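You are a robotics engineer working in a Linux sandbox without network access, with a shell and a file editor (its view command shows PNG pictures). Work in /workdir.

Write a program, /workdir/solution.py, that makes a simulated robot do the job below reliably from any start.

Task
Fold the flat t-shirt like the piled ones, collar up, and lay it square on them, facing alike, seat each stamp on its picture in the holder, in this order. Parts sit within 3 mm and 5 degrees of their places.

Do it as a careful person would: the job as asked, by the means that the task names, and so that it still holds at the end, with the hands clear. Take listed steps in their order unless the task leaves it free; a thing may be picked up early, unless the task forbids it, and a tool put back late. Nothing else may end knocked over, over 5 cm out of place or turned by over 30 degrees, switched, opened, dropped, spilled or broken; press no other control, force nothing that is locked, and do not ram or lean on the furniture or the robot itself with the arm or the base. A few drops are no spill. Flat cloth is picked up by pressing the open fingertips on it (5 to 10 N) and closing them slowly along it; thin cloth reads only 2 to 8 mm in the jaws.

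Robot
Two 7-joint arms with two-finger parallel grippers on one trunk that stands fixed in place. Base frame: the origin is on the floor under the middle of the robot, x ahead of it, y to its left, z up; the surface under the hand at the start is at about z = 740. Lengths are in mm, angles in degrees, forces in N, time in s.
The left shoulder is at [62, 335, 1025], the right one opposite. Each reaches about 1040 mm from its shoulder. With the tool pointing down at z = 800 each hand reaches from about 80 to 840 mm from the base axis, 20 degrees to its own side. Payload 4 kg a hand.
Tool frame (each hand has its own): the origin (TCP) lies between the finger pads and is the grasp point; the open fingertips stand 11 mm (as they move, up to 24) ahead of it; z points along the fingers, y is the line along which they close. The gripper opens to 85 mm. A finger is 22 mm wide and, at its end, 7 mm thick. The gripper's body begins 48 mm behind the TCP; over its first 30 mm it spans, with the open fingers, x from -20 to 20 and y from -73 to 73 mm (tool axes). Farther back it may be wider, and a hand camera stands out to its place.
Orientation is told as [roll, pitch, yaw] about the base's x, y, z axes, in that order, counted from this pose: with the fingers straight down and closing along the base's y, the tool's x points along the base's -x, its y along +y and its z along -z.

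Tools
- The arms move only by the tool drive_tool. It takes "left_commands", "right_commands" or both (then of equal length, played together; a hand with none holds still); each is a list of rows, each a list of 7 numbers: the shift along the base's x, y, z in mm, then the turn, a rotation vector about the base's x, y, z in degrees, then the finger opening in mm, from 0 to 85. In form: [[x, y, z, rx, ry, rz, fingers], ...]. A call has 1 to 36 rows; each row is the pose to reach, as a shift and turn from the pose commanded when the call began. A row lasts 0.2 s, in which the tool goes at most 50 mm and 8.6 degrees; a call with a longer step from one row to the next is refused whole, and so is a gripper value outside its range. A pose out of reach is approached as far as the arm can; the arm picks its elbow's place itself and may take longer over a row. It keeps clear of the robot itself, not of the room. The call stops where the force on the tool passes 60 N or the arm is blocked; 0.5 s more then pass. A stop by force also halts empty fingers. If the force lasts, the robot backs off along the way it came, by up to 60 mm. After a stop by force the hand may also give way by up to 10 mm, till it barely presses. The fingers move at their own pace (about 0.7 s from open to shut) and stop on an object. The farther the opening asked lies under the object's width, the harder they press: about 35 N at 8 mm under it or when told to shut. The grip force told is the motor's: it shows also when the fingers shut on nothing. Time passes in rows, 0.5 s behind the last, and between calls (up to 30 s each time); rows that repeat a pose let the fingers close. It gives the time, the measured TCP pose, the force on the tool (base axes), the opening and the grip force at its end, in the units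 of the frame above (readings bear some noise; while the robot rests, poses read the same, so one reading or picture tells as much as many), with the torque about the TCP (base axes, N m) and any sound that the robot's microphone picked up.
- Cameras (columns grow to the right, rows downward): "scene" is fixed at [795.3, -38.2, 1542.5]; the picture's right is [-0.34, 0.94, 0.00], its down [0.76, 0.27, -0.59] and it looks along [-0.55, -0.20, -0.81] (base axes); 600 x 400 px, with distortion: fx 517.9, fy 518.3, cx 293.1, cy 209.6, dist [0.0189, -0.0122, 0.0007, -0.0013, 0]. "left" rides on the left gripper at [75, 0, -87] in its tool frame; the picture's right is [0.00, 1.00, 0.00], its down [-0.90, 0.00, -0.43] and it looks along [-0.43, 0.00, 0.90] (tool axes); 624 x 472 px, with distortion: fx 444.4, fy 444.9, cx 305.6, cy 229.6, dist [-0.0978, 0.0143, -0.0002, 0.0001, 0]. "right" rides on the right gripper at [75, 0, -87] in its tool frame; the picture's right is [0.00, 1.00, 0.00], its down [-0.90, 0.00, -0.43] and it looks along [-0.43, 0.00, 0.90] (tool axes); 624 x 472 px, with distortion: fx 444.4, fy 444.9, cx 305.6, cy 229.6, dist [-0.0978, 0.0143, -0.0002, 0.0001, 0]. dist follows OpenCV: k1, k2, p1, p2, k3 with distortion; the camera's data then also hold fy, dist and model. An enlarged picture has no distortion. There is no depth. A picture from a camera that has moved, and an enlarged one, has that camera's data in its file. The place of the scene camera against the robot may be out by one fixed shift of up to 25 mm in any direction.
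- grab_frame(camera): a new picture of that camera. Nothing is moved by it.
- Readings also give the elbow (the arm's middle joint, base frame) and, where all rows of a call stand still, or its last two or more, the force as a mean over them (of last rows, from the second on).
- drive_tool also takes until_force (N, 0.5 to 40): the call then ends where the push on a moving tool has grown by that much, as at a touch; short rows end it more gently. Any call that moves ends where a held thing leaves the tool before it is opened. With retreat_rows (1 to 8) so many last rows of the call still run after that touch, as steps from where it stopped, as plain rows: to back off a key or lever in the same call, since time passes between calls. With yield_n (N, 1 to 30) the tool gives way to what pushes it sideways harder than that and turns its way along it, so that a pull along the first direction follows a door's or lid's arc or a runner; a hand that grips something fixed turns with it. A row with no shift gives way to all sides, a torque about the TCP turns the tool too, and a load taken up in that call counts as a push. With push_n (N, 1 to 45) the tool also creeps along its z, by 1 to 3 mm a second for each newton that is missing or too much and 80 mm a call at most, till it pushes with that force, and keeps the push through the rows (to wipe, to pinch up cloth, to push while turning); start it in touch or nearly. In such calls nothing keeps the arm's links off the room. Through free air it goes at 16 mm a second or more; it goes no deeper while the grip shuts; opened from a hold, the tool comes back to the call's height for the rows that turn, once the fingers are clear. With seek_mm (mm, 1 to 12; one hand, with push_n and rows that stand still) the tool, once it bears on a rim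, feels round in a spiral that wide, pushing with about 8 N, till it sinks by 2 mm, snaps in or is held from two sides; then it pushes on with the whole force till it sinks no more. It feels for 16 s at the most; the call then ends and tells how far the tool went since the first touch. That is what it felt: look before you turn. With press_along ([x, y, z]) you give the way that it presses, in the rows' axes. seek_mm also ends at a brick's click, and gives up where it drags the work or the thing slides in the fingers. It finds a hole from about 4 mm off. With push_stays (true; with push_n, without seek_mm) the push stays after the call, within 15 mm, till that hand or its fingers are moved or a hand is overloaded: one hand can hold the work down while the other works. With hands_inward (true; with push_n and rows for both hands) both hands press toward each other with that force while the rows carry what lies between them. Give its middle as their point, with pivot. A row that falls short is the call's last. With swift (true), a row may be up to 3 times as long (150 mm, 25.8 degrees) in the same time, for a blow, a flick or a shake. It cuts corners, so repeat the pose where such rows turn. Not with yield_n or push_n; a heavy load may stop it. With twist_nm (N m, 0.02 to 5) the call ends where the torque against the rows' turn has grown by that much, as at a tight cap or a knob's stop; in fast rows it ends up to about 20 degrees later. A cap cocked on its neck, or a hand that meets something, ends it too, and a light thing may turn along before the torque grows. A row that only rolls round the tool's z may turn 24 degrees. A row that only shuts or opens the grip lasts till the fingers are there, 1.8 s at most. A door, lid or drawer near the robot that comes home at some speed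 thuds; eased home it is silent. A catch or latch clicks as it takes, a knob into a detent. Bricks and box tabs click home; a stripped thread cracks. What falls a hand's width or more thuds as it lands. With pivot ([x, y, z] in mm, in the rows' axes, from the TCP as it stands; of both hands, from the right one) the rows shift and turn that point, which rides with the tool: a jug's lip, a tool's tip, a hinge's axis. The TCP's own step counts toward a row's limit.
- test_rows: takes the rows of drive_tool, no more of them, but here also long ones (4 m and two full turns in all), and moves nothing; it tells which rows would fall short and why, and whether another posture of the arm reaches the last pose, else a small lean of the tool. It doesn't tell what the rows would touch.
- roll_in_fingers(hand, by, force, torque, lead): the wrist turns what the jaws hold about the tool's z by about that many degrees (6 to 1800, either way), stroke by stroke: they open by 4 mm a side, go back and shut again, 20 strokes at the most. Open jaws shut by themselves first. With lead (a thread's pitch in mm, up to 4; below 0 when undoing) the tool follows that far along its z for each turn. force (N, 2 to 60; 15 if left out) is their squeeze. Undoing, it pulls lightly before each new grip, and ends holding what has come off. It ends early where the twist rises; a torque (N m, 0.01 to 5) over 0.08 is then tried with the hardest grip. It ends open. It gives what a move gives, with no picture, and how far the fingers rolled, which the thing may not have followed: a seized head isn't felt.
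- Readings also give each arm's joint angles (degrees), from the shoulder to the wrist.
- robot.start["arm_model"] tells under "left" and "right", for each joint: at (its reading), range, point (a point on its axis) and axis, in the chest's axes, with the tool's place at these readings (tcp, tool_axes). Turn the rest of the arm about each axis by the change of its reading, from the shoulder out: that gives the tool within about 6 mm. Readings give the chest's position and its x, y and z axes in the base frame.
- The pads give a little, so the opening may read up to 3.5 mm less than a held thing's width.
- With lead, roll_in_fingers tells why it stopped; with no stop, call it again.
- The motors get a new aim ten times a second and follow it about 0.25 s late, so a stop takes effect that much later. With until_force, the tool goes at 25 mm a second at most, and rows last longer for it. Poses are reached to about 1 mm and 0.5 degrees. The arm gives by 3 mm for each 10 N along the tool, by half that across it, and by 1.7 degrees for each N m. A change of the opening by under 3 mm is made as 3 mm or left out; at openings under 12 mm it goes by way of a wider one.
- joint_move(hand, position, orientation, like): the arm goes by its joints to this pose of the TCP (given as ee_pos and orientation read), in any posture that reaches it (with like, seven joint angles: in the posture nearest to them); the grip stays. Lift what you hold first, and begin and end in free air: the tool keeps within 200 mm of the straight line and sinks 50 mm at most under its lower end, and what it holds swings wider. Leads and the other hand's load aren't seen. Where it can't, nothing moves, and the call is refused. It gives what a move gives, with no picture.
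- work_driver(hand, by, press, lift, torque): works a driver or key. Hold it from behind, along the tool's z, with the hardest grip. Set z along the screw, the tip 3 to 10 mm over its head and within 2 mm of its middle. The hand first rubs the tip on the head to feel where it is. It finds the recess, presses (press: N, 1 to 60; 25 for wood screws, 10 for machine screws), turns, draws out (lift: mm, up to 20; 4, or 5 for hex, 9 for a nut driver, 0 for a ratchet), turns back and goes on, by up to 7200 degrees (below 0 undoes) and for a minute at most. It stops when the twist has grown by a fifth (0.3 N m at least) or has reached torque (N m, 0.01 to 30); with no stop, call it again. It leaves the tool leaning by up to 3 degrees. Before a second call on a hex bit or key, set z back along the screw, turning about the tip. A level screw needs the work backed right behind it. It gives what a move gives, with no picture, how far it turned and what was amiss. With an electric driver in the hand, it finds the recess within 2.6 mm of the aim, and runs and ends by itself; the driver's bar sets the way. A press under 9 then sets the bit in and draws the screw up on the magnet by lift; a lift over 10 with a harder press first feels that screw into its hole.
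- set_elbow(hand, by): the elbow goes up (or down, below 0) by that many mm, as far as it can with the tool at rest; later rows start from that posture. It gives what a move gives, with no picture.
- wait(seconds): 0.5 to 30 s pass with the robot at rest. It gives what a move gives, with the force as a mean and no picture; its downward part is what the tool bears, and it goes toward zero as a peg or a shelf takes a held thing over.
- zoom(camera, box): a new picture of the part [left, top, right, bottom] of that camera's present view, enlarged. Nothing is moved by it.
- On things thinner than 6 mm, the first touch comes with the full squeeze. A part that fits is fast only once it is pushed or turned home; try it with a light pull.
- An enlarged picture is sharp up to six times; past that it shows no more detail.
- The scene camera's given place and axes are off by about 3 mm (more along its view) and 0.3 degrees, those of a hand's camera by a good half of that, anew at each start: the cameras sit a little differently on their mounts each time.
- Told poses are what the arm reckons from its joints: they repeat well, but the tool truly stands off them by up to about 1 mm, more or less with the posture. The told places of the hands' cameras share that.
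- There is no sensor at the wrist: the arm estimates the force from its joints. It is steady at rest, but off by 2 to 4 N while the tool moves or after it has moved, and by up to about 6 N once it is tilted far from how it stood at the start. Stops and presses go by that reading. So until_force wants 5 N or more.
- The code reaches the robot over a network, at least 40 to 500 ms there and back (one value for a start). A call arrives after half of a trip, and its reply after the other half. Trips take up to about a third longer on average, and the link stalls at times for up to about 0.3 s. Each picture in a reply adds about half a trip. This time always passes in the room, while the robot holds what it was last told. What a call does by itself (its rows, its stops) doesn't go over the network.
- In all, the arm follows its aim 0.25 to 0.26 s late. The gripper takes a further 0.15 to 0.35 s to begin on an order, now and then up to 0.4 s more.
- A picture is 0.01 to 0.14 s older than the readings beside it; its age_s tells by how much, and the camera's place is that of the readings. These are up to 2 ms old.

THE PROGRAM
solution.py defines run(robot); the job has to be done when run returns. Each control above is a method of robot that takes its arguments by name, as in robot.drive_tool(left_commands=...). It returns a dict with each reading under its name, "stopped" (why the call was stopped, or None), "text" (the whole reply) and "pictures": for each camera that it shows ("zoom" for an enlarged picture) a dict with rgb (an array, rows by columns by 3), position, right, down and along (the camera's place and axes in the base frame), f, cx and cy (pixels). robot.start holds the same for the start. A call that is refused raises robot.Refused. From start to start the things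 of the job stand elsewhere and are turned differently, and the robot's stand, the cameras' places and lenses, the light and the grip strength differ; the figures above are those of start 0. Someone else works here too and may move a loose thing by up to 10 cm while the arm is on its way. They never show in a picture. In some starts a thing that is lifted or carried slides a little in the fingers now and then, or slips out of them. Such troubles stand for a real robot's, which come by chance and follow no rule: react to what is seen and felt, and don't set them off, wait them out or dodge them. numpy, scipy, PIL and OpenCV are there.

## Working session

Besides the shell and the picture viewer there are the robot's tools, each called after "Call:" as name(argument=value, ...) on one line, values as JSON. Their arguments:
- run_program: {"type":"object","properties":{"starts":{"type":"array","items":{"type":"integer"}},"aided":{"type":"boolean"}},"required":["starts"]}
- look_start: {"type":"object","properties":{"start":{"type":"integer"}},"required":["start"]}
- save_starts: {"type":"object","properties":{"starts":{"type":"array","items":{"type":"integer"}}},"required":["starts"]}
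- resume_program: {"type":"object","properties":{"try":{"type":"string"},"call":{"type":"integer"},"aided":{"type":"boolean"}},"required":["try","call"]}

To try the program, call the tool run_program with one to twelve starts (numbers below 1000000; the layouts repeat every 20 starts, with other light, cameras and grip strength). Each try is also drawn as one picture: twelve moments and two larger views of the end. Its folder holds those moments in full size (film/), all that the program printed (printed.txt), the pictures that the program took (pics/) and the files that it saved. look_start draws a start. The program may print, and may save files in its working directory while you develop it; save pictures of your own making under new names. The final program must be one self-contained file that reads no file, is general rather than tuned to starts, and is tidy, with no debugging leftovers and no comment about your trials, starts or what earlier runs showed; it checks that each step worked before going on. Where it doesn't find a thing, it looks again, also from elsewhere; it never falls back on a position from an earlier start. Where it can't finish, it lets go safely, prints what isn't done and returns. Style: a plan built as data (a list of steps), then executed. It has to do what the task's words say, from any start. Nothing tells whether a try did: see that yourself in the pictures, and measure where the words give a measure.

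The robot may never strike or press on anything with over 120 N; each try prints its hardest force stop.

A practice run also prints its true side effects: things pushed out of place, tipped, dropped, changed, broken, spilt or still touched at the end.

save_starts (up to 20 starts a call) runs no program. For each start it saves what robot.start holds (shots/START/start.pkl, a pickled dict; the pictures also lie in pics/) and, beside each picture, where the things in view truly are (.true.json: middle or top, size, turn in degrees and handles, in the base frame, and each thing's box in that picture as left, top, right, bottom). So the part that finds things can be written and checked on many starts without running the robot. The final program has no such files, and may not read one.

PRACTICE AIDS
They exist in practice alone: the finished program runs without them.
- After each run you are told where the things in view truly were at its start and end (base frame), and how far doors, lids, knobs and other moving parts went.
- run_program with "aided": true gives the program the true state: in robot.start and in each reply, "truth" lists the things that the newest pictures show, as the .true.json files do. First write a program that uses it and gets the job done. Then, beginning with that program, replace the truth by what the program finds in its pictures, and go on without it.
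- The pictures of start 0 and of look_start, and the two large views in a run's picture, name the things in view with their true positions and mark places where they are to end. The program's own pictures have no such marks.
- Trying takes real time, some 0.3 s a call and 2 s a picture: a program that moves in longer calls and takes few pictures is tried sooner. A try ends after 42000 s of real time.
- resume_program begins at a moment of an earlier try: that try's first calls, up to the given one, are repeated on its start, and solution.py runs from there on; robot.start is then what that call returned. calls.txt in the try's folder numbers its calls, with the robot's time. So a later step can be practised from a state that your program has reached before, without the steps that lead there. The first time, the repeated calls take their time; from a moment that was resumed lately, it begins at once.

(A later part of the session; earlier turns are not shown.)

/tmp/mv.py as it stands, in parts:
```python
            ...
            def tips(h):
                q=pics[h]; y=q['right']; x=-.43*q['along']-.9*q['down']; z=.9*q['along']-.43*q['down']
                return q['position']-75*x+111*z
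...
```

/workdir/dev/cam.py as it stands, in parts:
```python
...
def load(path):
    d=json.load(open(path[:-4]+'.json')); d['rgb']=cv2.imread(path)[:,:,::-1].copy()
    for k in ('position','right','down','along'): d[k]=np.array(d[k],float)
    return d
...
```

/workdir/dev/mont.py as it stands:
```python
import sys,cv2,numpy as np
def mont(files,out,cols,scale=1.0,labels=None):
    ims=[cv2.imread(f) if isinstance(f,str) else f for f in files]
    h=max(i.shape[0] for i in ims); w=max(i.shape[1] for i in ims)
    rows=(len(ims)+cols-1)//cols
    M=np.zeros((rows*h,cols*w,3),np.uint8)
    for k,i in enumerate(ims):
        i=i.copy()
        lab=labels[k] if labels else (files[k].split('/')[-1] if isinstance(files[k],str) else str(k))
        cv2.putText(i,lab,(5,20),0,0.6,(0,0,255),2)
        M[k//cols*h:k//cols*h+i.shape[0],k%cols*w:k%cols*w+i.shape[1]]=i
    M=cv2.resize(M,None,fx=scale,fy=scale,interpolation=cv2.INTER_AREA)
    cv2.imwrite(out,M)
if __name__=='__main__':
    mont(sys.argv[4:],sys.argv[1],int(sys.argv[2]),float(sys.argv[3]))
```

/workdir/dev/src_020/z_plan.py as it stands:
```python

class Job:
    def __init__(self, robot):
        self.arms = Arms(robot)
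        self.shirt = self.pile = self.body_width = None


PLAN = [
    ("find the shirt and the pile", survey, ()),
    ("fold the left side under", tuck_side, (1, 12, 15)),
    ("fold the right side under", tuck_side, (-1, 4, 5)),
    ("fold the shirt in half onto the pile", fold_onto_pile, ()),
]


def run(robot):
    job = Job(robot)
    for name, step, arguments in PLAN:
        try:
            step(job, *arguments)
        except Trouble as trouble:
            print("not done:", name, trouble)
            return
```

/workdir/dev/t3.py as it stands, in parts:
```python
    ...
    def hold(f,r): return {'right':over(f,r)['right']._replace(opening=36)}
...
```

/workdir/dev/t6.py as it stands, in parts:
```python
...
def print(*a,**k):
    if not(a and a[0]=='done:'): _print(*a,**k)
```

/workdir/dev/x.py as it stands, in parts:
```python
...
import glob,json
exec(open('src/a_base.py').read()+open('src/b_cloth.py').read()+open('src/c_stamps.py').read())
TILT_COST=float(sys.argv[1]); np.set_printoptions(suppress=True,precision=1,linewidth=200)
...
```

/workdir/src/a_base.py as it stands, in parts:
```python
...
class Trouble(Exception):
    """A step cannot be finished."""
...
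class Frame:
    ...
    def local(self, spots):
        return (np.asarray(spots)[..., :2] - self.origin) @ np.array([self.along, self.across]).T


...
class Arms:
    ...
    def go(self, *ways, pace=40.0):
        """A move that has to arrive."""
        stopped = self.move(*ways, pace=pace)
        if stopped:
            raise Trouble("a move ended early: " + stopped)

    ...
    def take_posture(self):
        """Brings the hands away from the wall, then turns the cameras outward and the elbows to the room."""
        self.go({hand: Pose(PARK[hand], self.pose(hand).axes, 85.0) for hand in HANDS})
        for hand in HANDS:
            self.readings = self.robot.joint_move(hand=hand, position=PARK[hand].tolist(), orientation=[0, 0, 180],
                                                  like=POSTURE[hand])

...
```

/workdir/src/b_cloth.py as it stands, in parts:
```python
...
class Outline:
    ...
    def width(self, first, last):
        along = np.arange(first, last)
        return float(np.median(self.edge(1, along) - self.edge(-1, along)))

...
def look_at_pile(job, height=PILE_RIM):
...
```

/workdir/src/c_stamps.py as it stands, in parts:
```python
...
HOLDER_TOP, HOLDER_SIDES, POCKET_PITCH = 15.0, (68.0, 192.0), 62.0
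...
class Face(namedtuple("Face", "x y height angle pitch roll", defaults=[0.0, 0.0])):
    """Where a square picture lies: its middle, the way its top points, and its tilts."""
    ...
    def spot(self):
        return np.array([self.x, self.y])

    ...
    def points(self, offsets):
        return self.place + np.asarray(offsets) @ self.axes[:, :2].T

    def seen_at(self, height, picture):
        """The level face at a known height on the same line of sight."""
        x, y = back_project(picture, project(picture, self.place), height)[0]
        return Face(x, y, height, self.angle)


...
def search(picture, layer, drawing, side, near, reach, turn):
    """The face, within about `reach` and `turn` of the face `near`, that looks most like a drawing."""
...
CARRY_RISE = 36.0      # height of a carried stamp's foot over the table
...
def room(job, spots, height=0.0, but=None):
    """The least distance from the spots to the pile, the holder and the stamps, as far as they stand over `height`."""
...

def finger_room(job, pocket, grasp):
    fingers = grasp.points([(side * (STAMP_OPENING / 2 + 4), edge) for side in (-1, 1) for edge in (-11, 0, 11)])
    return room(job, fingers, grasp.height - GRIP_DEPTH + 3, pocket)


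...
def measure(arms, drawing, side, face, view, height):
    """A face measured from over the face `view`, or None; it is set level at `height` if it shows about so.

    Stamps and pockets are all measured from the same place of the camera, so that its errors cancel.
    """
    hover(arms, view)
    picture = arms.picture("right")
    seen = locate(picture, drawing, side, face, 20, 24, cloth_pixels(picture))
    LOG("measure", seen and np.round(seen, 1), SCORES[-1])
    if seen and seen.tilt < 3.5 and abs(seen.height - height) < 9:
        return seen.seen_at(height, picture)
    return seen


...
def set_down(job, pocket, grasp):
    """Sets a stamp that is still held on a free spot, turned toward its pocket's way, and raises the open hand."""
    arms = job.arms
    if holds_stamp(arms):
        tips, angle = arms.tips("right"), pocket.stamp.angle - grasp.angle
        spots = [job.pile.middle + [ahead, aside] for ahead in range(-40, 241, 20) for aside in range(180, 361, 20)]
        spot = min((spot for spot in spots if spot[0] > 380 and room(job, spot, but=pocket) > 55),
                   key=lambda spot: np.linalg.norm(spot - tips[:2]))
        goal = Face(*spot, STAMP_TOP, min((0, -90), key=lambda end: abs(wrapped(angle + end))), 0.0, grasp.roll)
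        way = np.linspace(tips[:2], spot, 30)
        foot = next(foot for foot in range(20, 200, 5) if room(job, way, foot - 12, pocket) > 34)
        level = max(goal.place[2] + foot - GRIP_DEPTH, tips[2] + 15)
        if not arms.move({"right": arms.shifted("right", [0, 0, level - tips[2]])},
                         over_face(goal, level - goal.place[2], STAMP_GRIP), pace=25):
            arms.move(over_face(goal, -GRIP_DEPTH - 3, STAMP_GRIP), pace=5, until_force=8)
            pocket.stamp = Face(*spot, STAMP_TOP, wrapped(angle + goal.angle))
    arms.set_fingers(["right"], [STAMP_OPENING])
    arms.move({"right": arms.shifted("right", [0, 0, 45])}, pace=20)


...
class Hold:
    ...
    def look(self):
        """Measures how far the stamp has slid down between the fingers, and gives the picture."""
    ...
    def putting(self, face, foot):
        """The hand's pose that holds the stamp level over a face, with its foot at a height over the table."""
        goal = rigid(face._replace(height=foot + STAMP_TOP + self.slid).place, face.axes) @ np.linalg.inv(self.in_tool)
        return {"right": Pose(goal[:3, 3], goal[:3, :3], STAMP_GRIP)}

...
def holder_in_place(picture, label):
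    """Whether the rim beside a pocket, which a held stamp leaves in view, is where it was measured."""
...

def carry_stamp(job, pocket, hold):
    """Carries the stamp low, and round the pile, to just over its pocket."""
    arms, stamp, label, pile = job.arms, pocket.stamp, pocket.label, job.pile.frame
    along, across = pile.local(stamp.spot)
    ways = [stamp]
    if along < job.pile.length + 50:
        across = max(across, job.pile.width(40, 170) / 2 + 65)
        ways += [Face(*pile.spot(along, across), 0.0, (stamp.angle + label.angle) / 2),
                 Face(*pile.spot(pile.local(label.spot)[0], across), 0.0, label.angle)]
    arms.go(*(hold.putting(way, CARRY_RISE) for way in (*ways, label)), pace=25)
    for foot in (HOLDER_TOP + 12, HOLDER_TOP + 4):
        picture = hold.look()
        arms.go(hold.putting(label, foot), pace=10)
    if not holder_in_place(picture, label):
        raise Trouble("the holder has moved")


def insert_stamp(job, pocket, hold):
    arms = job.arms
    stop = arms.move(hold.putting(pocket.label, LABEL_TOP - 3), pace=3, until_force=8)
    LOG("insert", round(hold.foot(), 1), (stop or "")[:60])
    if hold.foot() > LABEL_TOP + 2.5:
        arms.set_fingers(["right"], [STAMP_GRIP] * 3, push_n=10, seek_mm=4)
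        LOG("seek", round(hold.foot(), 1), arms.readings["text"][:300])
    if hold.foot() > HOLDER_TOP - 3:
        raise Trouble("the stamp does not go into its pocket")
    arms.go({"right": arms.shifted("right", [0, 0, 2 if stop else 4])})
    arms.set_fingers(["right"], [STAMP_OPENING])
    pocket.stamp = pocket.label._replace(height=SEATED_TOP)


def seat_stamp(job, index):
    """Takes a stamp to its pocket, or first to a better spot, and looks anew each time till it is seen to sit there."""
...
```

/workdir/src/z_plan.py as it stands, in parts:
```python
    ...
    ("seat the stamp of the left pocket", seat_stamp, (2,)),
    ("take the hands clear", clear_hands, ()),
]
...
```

```bash
cd /workdir; ls runs/022_start137/pics | tail -40; tail -30 runs/022_start137/dbg.txt; tail -32 runs/022_start137/calls.txt | cut -c1-220; cat dev/t4.py dev/dbg.py dev/t6.py
```

```text
076_left.json
076_left.png
081_right.json
081_right.png
082_zoom.json
082_zoom.png
085_right.json
085_right.png
087_right.json
087_right.png
090_right.json
090_right.png
092_right.json
092_right.png
100_right.json
100_right.png
102_right.json
102_right.png
105_right.json
105_right.png
107_right.json
107_right.png
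109_right.json
109_right.png
114_right.json
114_right.png
120_right.json
120_right.png
122_right.json
122_right.png
124_right.json
124_right.png
126_right.json
126_right.png
129_right.json
129_right.png
131_right.json
131_right.png
133_right.json
133_right.png
grasp [ 422. -150.   19.   -9.    0.    0.] True
  #grip_sta t170 w1376 r 422 -150 775 F 1 1 1 op 57.1 E 254 -189 1371 j7 71 
  #grip_sta t172 w1377 r 421 -150 746 F 1 -0 1 op 57.1 E 273 -178 1354 j7 73 
  #grip_sta t174 w1378 r 421 -151 746 F 0 0 0 op 36.5 E 273 -178 1355 j7 74 
  #set_down t175 w1378 r 421 -151 746 F 1 0 0 op 57.1 E 273 -178 1355 j7 74 
  #set_down t176 w1379 r 422 -150 791 F 2 -0 0 op 57.1 E 242 -192 1378 j7 71 
  #hover t177 w1380 r 422 -150 812 F -0 0 0 op 57.1 E 228 -199 1388 j7 69 
measure None 0.68
  #find_sta t181 w1382 r 502 -164 995 F 1 0 -1 op 85.3 E 132 -211 1422 j7 -9 
  #hover t187 w1390 r 515 -120 812 F 0 -0 -0 op 57.1 E 280 -172 1347 j7 68 
measure [ 512.4 -121.    17.8  -11.3   -0.     0.1] 0.99
  #hover t191 w1392 r 659 -413 800 F 0 1 0 op 57.1 E 394 -333 1281 j7 108 
measure [ 659.2 -413.1    6.6    0.2    0.2    0.2] 0.99
  #hover t195 w1396 r 512 -120 813 F 1 1 1 op 57.1 E 277 -171 1348 j7 68 
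measure [ 512.4 -121.    17.7  -11.4    0.     0. ] 0.99
grasp [ 513. -120.   19.  -11.    0.    0.] True
  #grip_sta t196 w1397 r 513 -120 775 F 0 0 -0 op 57.1 E 296 -163 1331 j7 69 
  #grip_sta t198 w1399 r 512 -121 746 F 0 1 0 op 57.1 E 309 -156 1316 j7 71 
  #grip_sta t200 w1400 r 512 -121 746 F 0 1 1 op 44.7 E 309 -157 1317 j7 71 
  #carry_st t206 w1406 r 660 -413 781 F -0 1 1 op 33.9 E 398 -341 1275 j7 108 stopped in row 21 (right hand): the held thing left the tool; the commanded pose is now the measured one
  #set_down t207 w1407 r 660 -413 782 F -0 1 1 op 56.8 E 398 -340 1275 j7 108 
  #set_down t208 w1408 r 660 -413 826 F 1 -0 -1 op 56.8 E 384 -341 1294 j7 107 
  #hover t212 w1409 r 513 -121 812 F 1 1 0 op 56.8 E 280 -178 1350 j7 66 
measure None 0.66
  #find_sta t215 w1412 r 503 -164 995 F 1 1 -1 op 84.7 E 135 -217 1423 j7 -10 
  #find_sta t219 w1418 r 702 -164 994 F 0 1 -1 op 84.7 E 313 -177 1324 j7 -1 
  #find_sta t222 w1422 r 703 -294 996 F 1 1 -0 op 84.7 E 319 -234 1343 j7 13 
  #find_sta t226 w1425 r 423 -134 994 F -0 0 0 op 84.7 E 86 -262 1439 j7 -29 
  #find_sta t228 w1429 r 503 5 995 F 1 1 -1 op 84.7 E 152 -130 1383 j7 -27 
  #find_sta t232 w1432 r 722 6 995 F 2 -0 0 op 84.7 E 393 -141 1199 j7 -27 
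77 176.3 s drive_tool
78 177.3 s drive_tool
79 177.5 s grab_frame
80 180.8 s drive_tool
81 181.0 s grab_frame
82 187.3 s drive_tool
83 187.5 s grab_frame
84 191.0 s drive_tool
85 191.2 s grab_frame
86 194.9 s drive_tool
87 195.1 s grab_frame
88 196.4 s drive_tool
89 198.3 s drive_tool
90 200.2 s drive_tool
91 200.5 s grab_frame
92 205.8 s drive_tool
93 207.1 s drive_tool
94 208.4 s drive_tool
95 211.5 s drive_tool
96 211.7 s grab_frame
97 215.0 s drive_tool
98 215.2 s grab_frame
99 219.3 s drive_tool
100 219.5 s grab_frame
101 221.9 s drive_tool
102 222.1 s grab_frame
103 225.5 s drive_tool
104 225.7 s grab_frame
105 228.3 s drive_tool
106 228.5 s grab_frame
107 231.9 s drive_tool
108 232.1 s grab_frame

def _short(job):
    take_posture(job.arms); job.pile=find_pile(job,PILE_RIM)
PLAN=[("survey",_short,()),("read",read_holder,()),("find",find_stamps,())]+[("seat",seat_stamp,(i,)) for i in range(3)]

# ---- development only
import time as _time, sys as _sys
_T0=_time.time(); _drive=Arms.drive; _N=[0]; HOOK=[None]; _LOG=open('dbg.txt','w')
def _logged(self,rows,**o):
    r=_drive(self,rows,**o); L=self.readings; f=lambda v:' '.join('%.0f'%x for x in v)
    fr=_sys._getframe(1)
    while fr.f_code.co_name in ('move','go','set_fingers'): fr=fr.f_back
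    print('  #%s t%.0f w%.0f'%(fr.f_code.co_name[:8],L['time_s'],_time.time()-_T0),' | '.join('%s %s F %s op %.1f E %s j7 %.0f'%(h[0],f(self.tips(h)),f(L[h+'_force']),L[h+'_opening'],f(L[h+'_elbow']),L[h+'_joint angles'][6]) for h in rows),(r or '')[:160],flush=True,file=_LOG)
    if HOOK[0]: HOOK[0](self,fr.f_code.co_name,rows,o)
    return r
Arms.drive=_logged
def zoom_at(arms,P,half):
    pic=arms.robot.start['pictures'].get('scene') or arms.picture('scene')
    arms.robot.start['pictures']['scene']=pic
    x,y=project(pic,P); r=half*pic['f']/((np.array(P)-pic['position'])@pic['along'])
    x=np.clip(x,r,600-r); y=np.clip(y,r*.75,400-r*.75)
    if x>-1e3: arms.robot.zoom(camera='scene',box=[int(max(0,x-r)),int(max(0,y-r*.75)),int(min(600,x+r)),int(min(400,y+r*.75))])
def hook_cloth(arms,name,rows,o):
    if name in ('tuck_side','fold_onto_pile') and arms.asked['left']==0:
        P=(arms.tips('left')+arms.tips('right'))/2; P[2]=(P[2]+740)/2
        zoom_at(arms,P,300)
def LOG(*a): print(*a,flush=True,file=_LOG)
np.set_printoptions(suppress=True,precision=1,linewidth=200)

import os as _os
def _variant(job):
    s=int(_os.getcwd().split('start')[-1])
    n=VARIANTS.get(s,''); TUNE.update(KINDS.get(n,{})); LOG('variant',s,n)
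    if 'lean' in TUNE:
        v=TUNE['lean']; PINCH_LEAN.update(left=v[0],right=v[2]); CARRY_LEAN.update(left=v[1],right=v[3])
def _truth(job,frame,cam):
    r=job.arms.robot.grab_frame(camera=cam)
    for t in r.get('truth',[]):
        if 'stamped' in t['name']: LOG('TRUTH top',t['top_z'],'corners',*[(*frame.local(c).round().astype(int).tolist(),int(c[2]-740)) for c in t['own_corners']+[t['neck']]])
def _strip(job):
    s=job.shirt; _truth(job,Frame(s.frame.spot(0,s.collar),s.frame.angle),'scene')
def _before(job):
    job.F=F=job.pile.frame; LOG('PILE',*F.origin,F.angle,job.pile.length,job.pile.width(40,170))
def _eval(job):
    F=job.F; _truth(job,F,'right')
    job.arms.move({'right':Pose(np.array([700,-330,1060.]),tool_axes(180),85)})
    ax=tool_axes(270,(0,-52))
    job.arms.move({'left':Pose(F.point(115,260,260),ax,85)},{'left':Pose(F.point(115,230,75),ax,85)})
    job.arms.picture('left')
    job.arms.move({'left':Pose(F.point(115,260,260),ax,85)}); job.arms.park()
def _hook(arms,name,rows,o):
    if name=='pinch' and arms.asked['left']==0 and attitude(arms.pose('left').axes)[0]%360>230:
        zoom_at(arms,(arms.tips('left')+arms.tips('right'))/2+[0,0,100],200)
#HOOK[0]=_hook
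PLAN=[("v",_variant,())]+PLAN[:3]+[("s",_strip,())]+PLAN[3:4]+[("b",_before,())]+PLAN[4:5]+[("e",_eval,())]+PLAN[5:]
_print=print
def print(*a,**k):
    if not(a and a[0]=='done:'): _print(*a,**k)
```

```bash
cd /workdir; P=runs/022_start137/pics; python3 dev/mont.py dev/m.jpg 2 1.0 $P/114_right.png $P/124_right.png $P/126_right.png runs/022_start137/film/$(ls runs/022_start137/film | tail -1); ls runs/022_start137 runs/022_start137/film
```

```text
runs/022_start137:
calls.txt
dbg.txt
film
film.png
pics
printed.txt
solution.py

runs/022_start137/film:
00_0s.png
01_21s.png
02_45s.png
03_58s.png
04_79s.png
05_91s.png
06_113s.png
07_127s.png
08_155s.png
09_175s.png
10_212s.png
11_232s.png
```

View /workdir/dev/m.jpg

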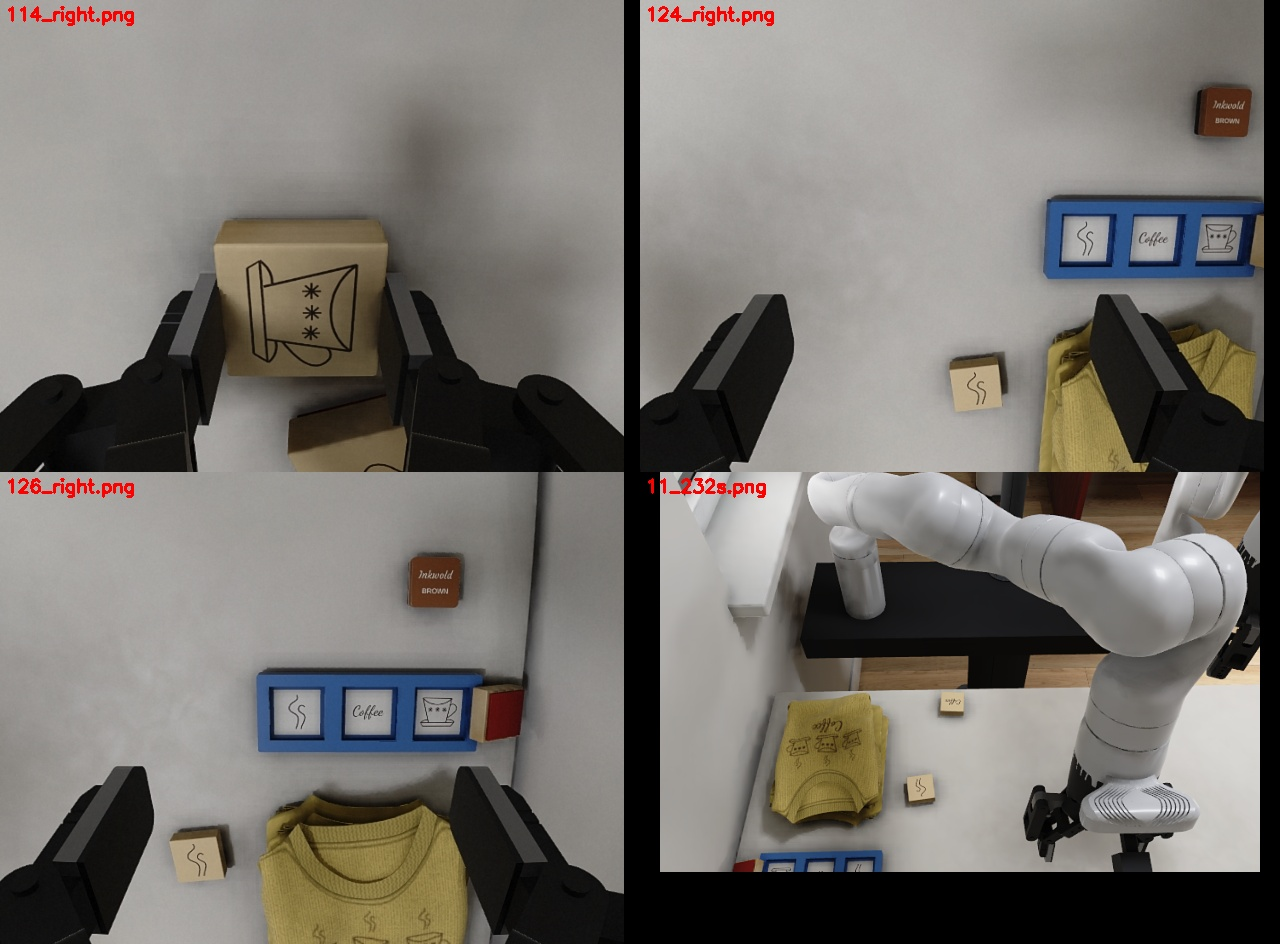

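```bash
cd /workdir; for f in $(grep -l "left the tool" runs/*/dbg.txt); do python3 - "$f" <<'E'
import sys,re
L=open(sys.argv[1]).read().split('\n')
for i,l in enumerate(L):
    if 'left the tool' in l:
        g=[x for x in L[:i] if x.startswith('grasp')]
        nxt=[x for x in L[i:i+14] if x.startswith('measure [')]
        m=re.search(r'#(\w+) t(\d+) w\d+ r (-?\d+) (-?\d+) (\d+) .* op ([\d.]+).*row (\d+)',l)
        if m: print(sys.argv[1][5:-8],m.group(1),'t',m.group(2),'from',g[-1][6:22] if g else '','at',m.group(3,4,5),'op',m.group(6),'row',m.group(7),'->',nxt[0][8:] if nxt else None)
E
done
```

```text
015_start12 carry_st t 64 from  at ('560', '-371', '780') op 35.9 row 20 -> None
016_start12 carry_st t 47 from [ 366. -168.   1 at ('559', '-316', '781') op 35.6 row 18 -> [ 5.693e+02 -2.178e+02  2.010e+01  4.650e+01  2.000e-01 -0.000e+00] 0.99
016_start14 carry_st t 107 from [ 432. -148.   1 at ('455', '-147', '781') op 36.0 row 6 -> [ 4.359e+02 -1.476e+02  2.020e+01 -1.330e+01  4.000e-01  3.000e-01] 0.99
016_start17 carry_st t 52 from [ 425. -148.   1 at ('662', '-324', '781') op 34.0 row 21 -> [ 6.557e+02 -2.333e+02  2.630e+01 -4.500e+00 -1.000e-01 -1.270e+01] 0.96
016_start19 carry_st t 50 from [ 339. -180.   1 at ('560', '-412', '782') op 35.6 row 22 -> [ 566.8 -358.    37.8   -0.6   -0.     0. ] 0.99
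016_start19 carry_st t 91 from [ 563. -172.   1 at ('561', '-275', '782') op 35.6 row 7 -> [ 561.5 -204.3   22.    -5.    -0.     0. ] 0.99
021_start35 carry_st t 244 from [ 394. -101.   1 at ('506', '-97', '782') op 35.8 row 9 -> [ 438.5 -127.9  -26.    12.6    1.2    1.4] 0.82
021_start44 carry_st t 232 from [ 455. -161.   1 at ('560', '-286', '781') op 35.9 row 13 -> [ 552.9 -216.3   20.3   -0.5    0.2   -0.3] 1.0
022_start137 carry_st t 206 from [ 513. -120.   1 at ('660', '-413', '781') op 33.9 row 21 -> None
022_start60 carry_st t 188 from [ 357. -163.   1 at ('404', '-165', '781') op 34.0 row 7 -> [ 362.1 -158.8   18.9   -1.3   -0.1    0.2] 0.99
022_start60 carry_st t 238 from [ 284. -154.   1 at ('296', '-154', '782') op 36.0 row 5 -> [ 284.1 -153.4   18.3   17.1    0.2   -0.2] 1.0
022_start64 carry_st t 185 from [ 373. -186.   1 at ('544', '-238', '781') op 34.0 row 13 -> [ 538.6 -197.5   22.2    0.6    0.2    0.1] 0.99
022_start68 carry_st t 171 from [ 349. -175.   1 at ('349', '-174', '781') op 34.9 row 5 -> [ 348.3 -171.8   19.3   26.4    0.    -0.1] 0.99
022_start68 set_down t 210 from [ 246. -190.   1 at ('338', '-126', '765') op 36.0 row 6 -> [ 291.2 -176.5  -26.    12.3    3.1    1.6] 0.81
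022_start80 carry_st t 182 from [ 355. -164.   1 at ('394', '-167', '781') op 33.9 row 6 -> [ 354.9 -163.1   20.3   13.    -0.1    0.1] 0.99
022_start80 carry_st t 236 from [ 282. -156.   1 at ('303', '-157', '782') op 36.0 row 5 -> [ 287.2 -154.3   19.7   15.4   -0.1   -0.4] 1.0
```

```bash
cd /workdir; grep -h "^hold" runs/*/dbg.txt | awk '{printf "%d\n",$2+0.5}' | sort -n | uniq -c; grep -h "^insert" runs/02[12]*/dbg.txt | cut -c1-40 | sort | uniq -c | sort -k3 -n | head -30; grep -h "trying again" runs/0{16,21,22}*/printed.txt | cut -c1-90 | sed 's/row [0-9]*/row/' | sort | uniq -c; python3 - <<'E'
import json,glob,numpy as np
for s in range(20):
    f=glob.glob(f'shots/{s}/**/*scene*.true.json',recursive=True)
    if not f: continue
    T=json.load(open(f[0])); T=T if isinstance(T,list) else T.get('things',T)
    if s==0: print([ (t['name'],[k for k in t if k!='name']) for t in T])
E
```

```text
      1 -2
      4 -1
    257 0
     41 1
     15 2
      9 3
      6 5
      2 insert 7.4 
      1 insert 7.7 stopped in row 6 (right hand)
      3 insert 7.7 
      1 insert 7.8 stopped in row 6 (right hand)
      3 insert 7.8 stopped in row 5 (right hand)
      9 insert 7.8 
      2 insert 7.9 stopped in row 6 (right hand)
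      3 insert 7.9 stopped in row 5 (right hand)
      6 insert 7.9 
      1 insert 8.0 stopped in row 6 (right hand)
      8 insert 8.0 
      8 insert 8.0 stopped in row 5 (right hand)
      4 insert 8.1 stopped in row 5 (right hand)
      5 insert 8.1 
      1 insert 8.2 stopped in row 5 (right hand)
      1 insert 8.2 stopped in row 6 (right hand)
      2 insert 8.2 
      1 insert 8.3 
      1 insert 8.6 
      1 insert 8.6 stopped in row 6 (right hand)
      1 insert 8.8 
      1 insert 8.9 
      1 insert 9.0 stopped in row 5 (right hand)
      6 trying again: a move ended early: stopped in row (right hand): the held thing left the 
      8 trying again: a move ended early: stopped in row (right hand): the held thing left the t
      3 trying again: the fingers missed the stamp
[('stamped yellow t-shirt', ['centre', 'corners', 'top_z', 'own_corners', 'lies_open', 'neck', 'box']), ('wooden coffee stamp', ['centre', 'size', 'yaw', 'tilt', 'foot_top_z', 'box']), ('wooden cup stamp', ['centre', 'size', 'yaw', 'tilt', 'foot_top_z', 'box']), ('wooden steam stamp', ['centre', 'size', 'yaw', 'tilt', 'foot_top_z', 'box']), ('folded yellow t-shirt', ['centre', 'size', 'yaw', 'tilt', 'foot_top_z', 'box']), ('blue stamp holder', ['centre', 'size', 'yaw', 'tilt', 'foot_top_z', 'box']), ('folded yellow t-shirt', ['centre', 'size', 'yaw', 'tilt', 'foot_top_z', 'box']), ('brown ink cube', ['centre', 'size', 'yaw', 'tilt', 'foot_top_z', 'box'])]
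```

```bash
cd /workdir; python3 - <<'E'
import json,glob,numpy as np
for s in range(20):
    things={}
    for f in glob.glob(f'shots/{s}/**/*.true.json',recursive=True):
        T=json.load(open(f)); T=T if isinstance(T,list) else T.get('things',T)
        for t in T: things[t['name']]=t
    h=things.get('blue stamp holder')
    if not h: print(s,'no holder',list(things)); continue
    c=np.array(h['centre'])
    print(s,'holder',c[:2].round(),'yaw',h['yaw'],' | '.join('%s %s h%s'%(n.split()[1],(np.array(t['centre'])-c)[:2].round().astype(int),round(t['size'][2])) for n,t in things.items() if 'shirt' not in n and 'holder' not in n))
E
grep -B3 -A3 -h "^hold [345]" runs/0{16,21,22}*/dbg.txt | grep -E "^(hold|insert|--)" | tr '\n' ';' | cut -c1-900
```

```text
0 holder [ 560. -350.] yaw -90.0 coffee [-276  194] h19 | cup [-204  186] h19 | steam [-103  214] h19 | ink [110 -50] h18
1 holder [ 560. -350.] yaw -90.0 coffee [-307  180] h19 | cup [-209  218] h19 | steam [-103  218] h19 | ink [110 -50] h18
2 holder [ 560. -350.] yaw -90.0 coffee [-284  187] h19 | cup [-199  168] h19 | steam [-94 184] h19 | ink [110 -50] h18
3 holder [ 660. -350.] yaw -90.0 coffee [-288  166] h19 | cup [-200  177] h19 | steam [-110  175] h19 | ink [110 -50] h18
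4 holder [ 560. -350.] yaw -90.0 coffee [-301  222] h19 | cup [-187  165] h19 | steam [-107  190] h19
5 holder [ 560. -350.] yaw -90.0 coffee [-285  188] h19 | cup [-194  162] h19 | steam [-123  193] h19 | ink [110 -50] h18
6 holder [ 660. -350.] yaw -90.0 coffee [-294  164] h19 | cup [-225  198] h19 | steam [-114  183] h19 | ink [110 -50] h18
7 holder [ 610. -350.] yaw -90.0 coffee [-286  163] h19 | cup [-217  186] h19 | steam [-133  223] h19 | ink [110 -50] h18
8 holder [ 560. -350.] yaw -90.0 coffee [-314  161] h19 | cup [-211  176] h19 | steam [-110  199] h19 | ink [110 -50] h18
9 holder [ 560. -350.] yaw -90.0 coffee [-286  206] h19 | cup [-212  184] h19 | steam [-99 171] h19 | ink [110 -50] h18
10 holder [ 660. -350.] yaw -90.0 coffee [-312  211] h19 | cup [-235  204] h19 | steam [-116  164] h19
11 holder [ 560. -400.] yaw -90.0 coffee [-272  218] h19 | cup [-192  178] h19 | steam [-109  215] h19 | ink [110 -50] h18
12 holder [ 560. -350.] yaw -90.0 coffee [-293  160] h19 | cup [-195  183] h19 | steam [-116  162] h19 | ink [110 -50] h18
13 holder [ 560. -350.] yaw -90.0 coffee [-292  209] h19 | cup [-213  205] h19 | steam [-87 180] h19 | ink [110 -50] h18
14 holder [ 560. -350.] yaw -90.0 coffee [-275  167] h19 | cup [-205  168] h19 | steam [-127  202] h19 | ink [110 -50] h18
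15 holder [ 560. -400.] yaw -90.0 coffee [-304  186] h19 | cup [-199  190] h19 | steam [-100  219] h19 | ink [110 -50] h18
16 holder [ 610. -350.] yaw -90.0 coffee [-299  182] h19 | cup [-213  207] h19 | steam [-95 224] h19 | ink [110 -50] h18
17 holder [ 660. -350.] yaw -90.0 coffee [-317  214] h19 | cup [-238  201] h19 | steam [-139  155] h19 | ink [110 -50] h18
18 holder [ 560. -350.] yaw -90.0 coffee [-308  159] h19 | cup [-227  189] h19 | steam [-141  181] h19 | ink [110 -50] h18
19 holder [ 560. -350.] yaw -90.0 coffee [-307  176] h19 | cup [-222  170] h19 | steam [-146  198] h19 | ink [110 -50] h18
hold 5.0 0.96;hold 5.4 0.95;insert 8.1 ;--;hold 4.6 0.99;hold 5.0 0.89;insert 8.4 stopped in row 5 (right hand): the force on the tool changed;--;hold 3.4 0.97;hold 3.4 0.97;insert 7.7 ;--;hold 5.0 0.99;hold 5.0 0.99;insert 8.2 ;
```

```bash
cd /workdir; python3 - <<'E'
p='src/c_stamps.py'; s=open(p).read()
old=s[s.index('def carry_stamp'):s.index('def insert_stamp')]
new='''def carry_stamp(job, pocket, hold):
    """Carries the stamp round the pile, then along the holder so close over it that it cannot tumble if it slips."""
    arms, stamp, label, pile = job.arms, pocket.stamp, pocket.label, job.pile.frame
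    entry = Face(*label.points([0, (3 - job.pockets.index(pocket)) * POCKET_PITCH + 5])[:2], 0.0, label.angle)
    along, across = pile.local(stamp.spot)
    ways = [stamp]
    if along < job.pile.length + 50:
        across = max(across, job.pile.width(40, 170) / 2 + 65)
        ways += [Face(*pile.spot(along, across), 0.0, (stamp.angle + label.angle) / 2),
                 Face(*pile.spot(job.pile.length + 50, across), 0.0, label.angle)]
    arms.go(*(hold.putting(way, CARRY_RISE) for way in (*ways, entry)), pace=25)
    hold.look()
    foot = clear_height(job, pocket, entry.spot, label.spot) + 7
    arms.go(hold.putting(entry, foot), hold.putting(label, foot), pace=12)
    if not holder_in_place(hold.look(), label):
        raise Trouble("the holder has moved")
    arms.go(hold.putting(label, HOLDER_TOP + 4), pace=10)


'''
s=s.replace(old,new)
s=s.replace('''def finger_room(job''','''def clear_height(job, pocket, start, end):
    """The height of the tallest thing that a pocket's stamp passes over between two spots."""
    way = np.linspace(start, end, 30)
    return next(height for height in range(200) if room(job, way, height, pocket) > 34)


def finger_room(job''')
s=s.replace('''        way = np.linspace(tips[:2], spot, 30)
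        foot = next(foot for foot in range(20, 200, 5) if room(job, way, foot - 12, pocket) > 34)
''','''        foot = clear_height(job, pocket, tips[:2], spot) + 14
''')
s=s.replace('''    if seen and seen.tilt < 3.5 and abs(seen.height - height) < 9:
        return seen.seen_at(height, picture)
    return seen
''','''    if seen is None or seen.height < -5:
        return None
    return seen.seen_at(height, picture) if seen.tilt < 3.5 and abs(seen.height - height) < 9 else seen
''')
s+='''

def check_holder(job):
    """Sees that every stamp still sits in its pocket, and seats any again that does not."""
    for index in reversed(range(len(job.pockets))):
        seat_stamp(job, index)
'''
open(p,'w').write(s)
p='src/z_plan.py'; s=open(p).read()
s=s.replace('''    ("take the hands clear"''','''    ("check the stamps in the holder", check_holder, ()),
    ("take the hands clear"''')
open(p,'w').write(s)
open('dev/t4.py','w').write('''
def _short(job):
    job.arms.take_posture(); look_at_pile(job)
PLAN=[("survey",_short,())]+PLAN[5:]
_print=print
def print(*a,**k):
    if not(a and a[0]=='done:'): _print(*a,**k)
''')
E
./build.sh dbg.py t4.py
```

```text
(no output)
```

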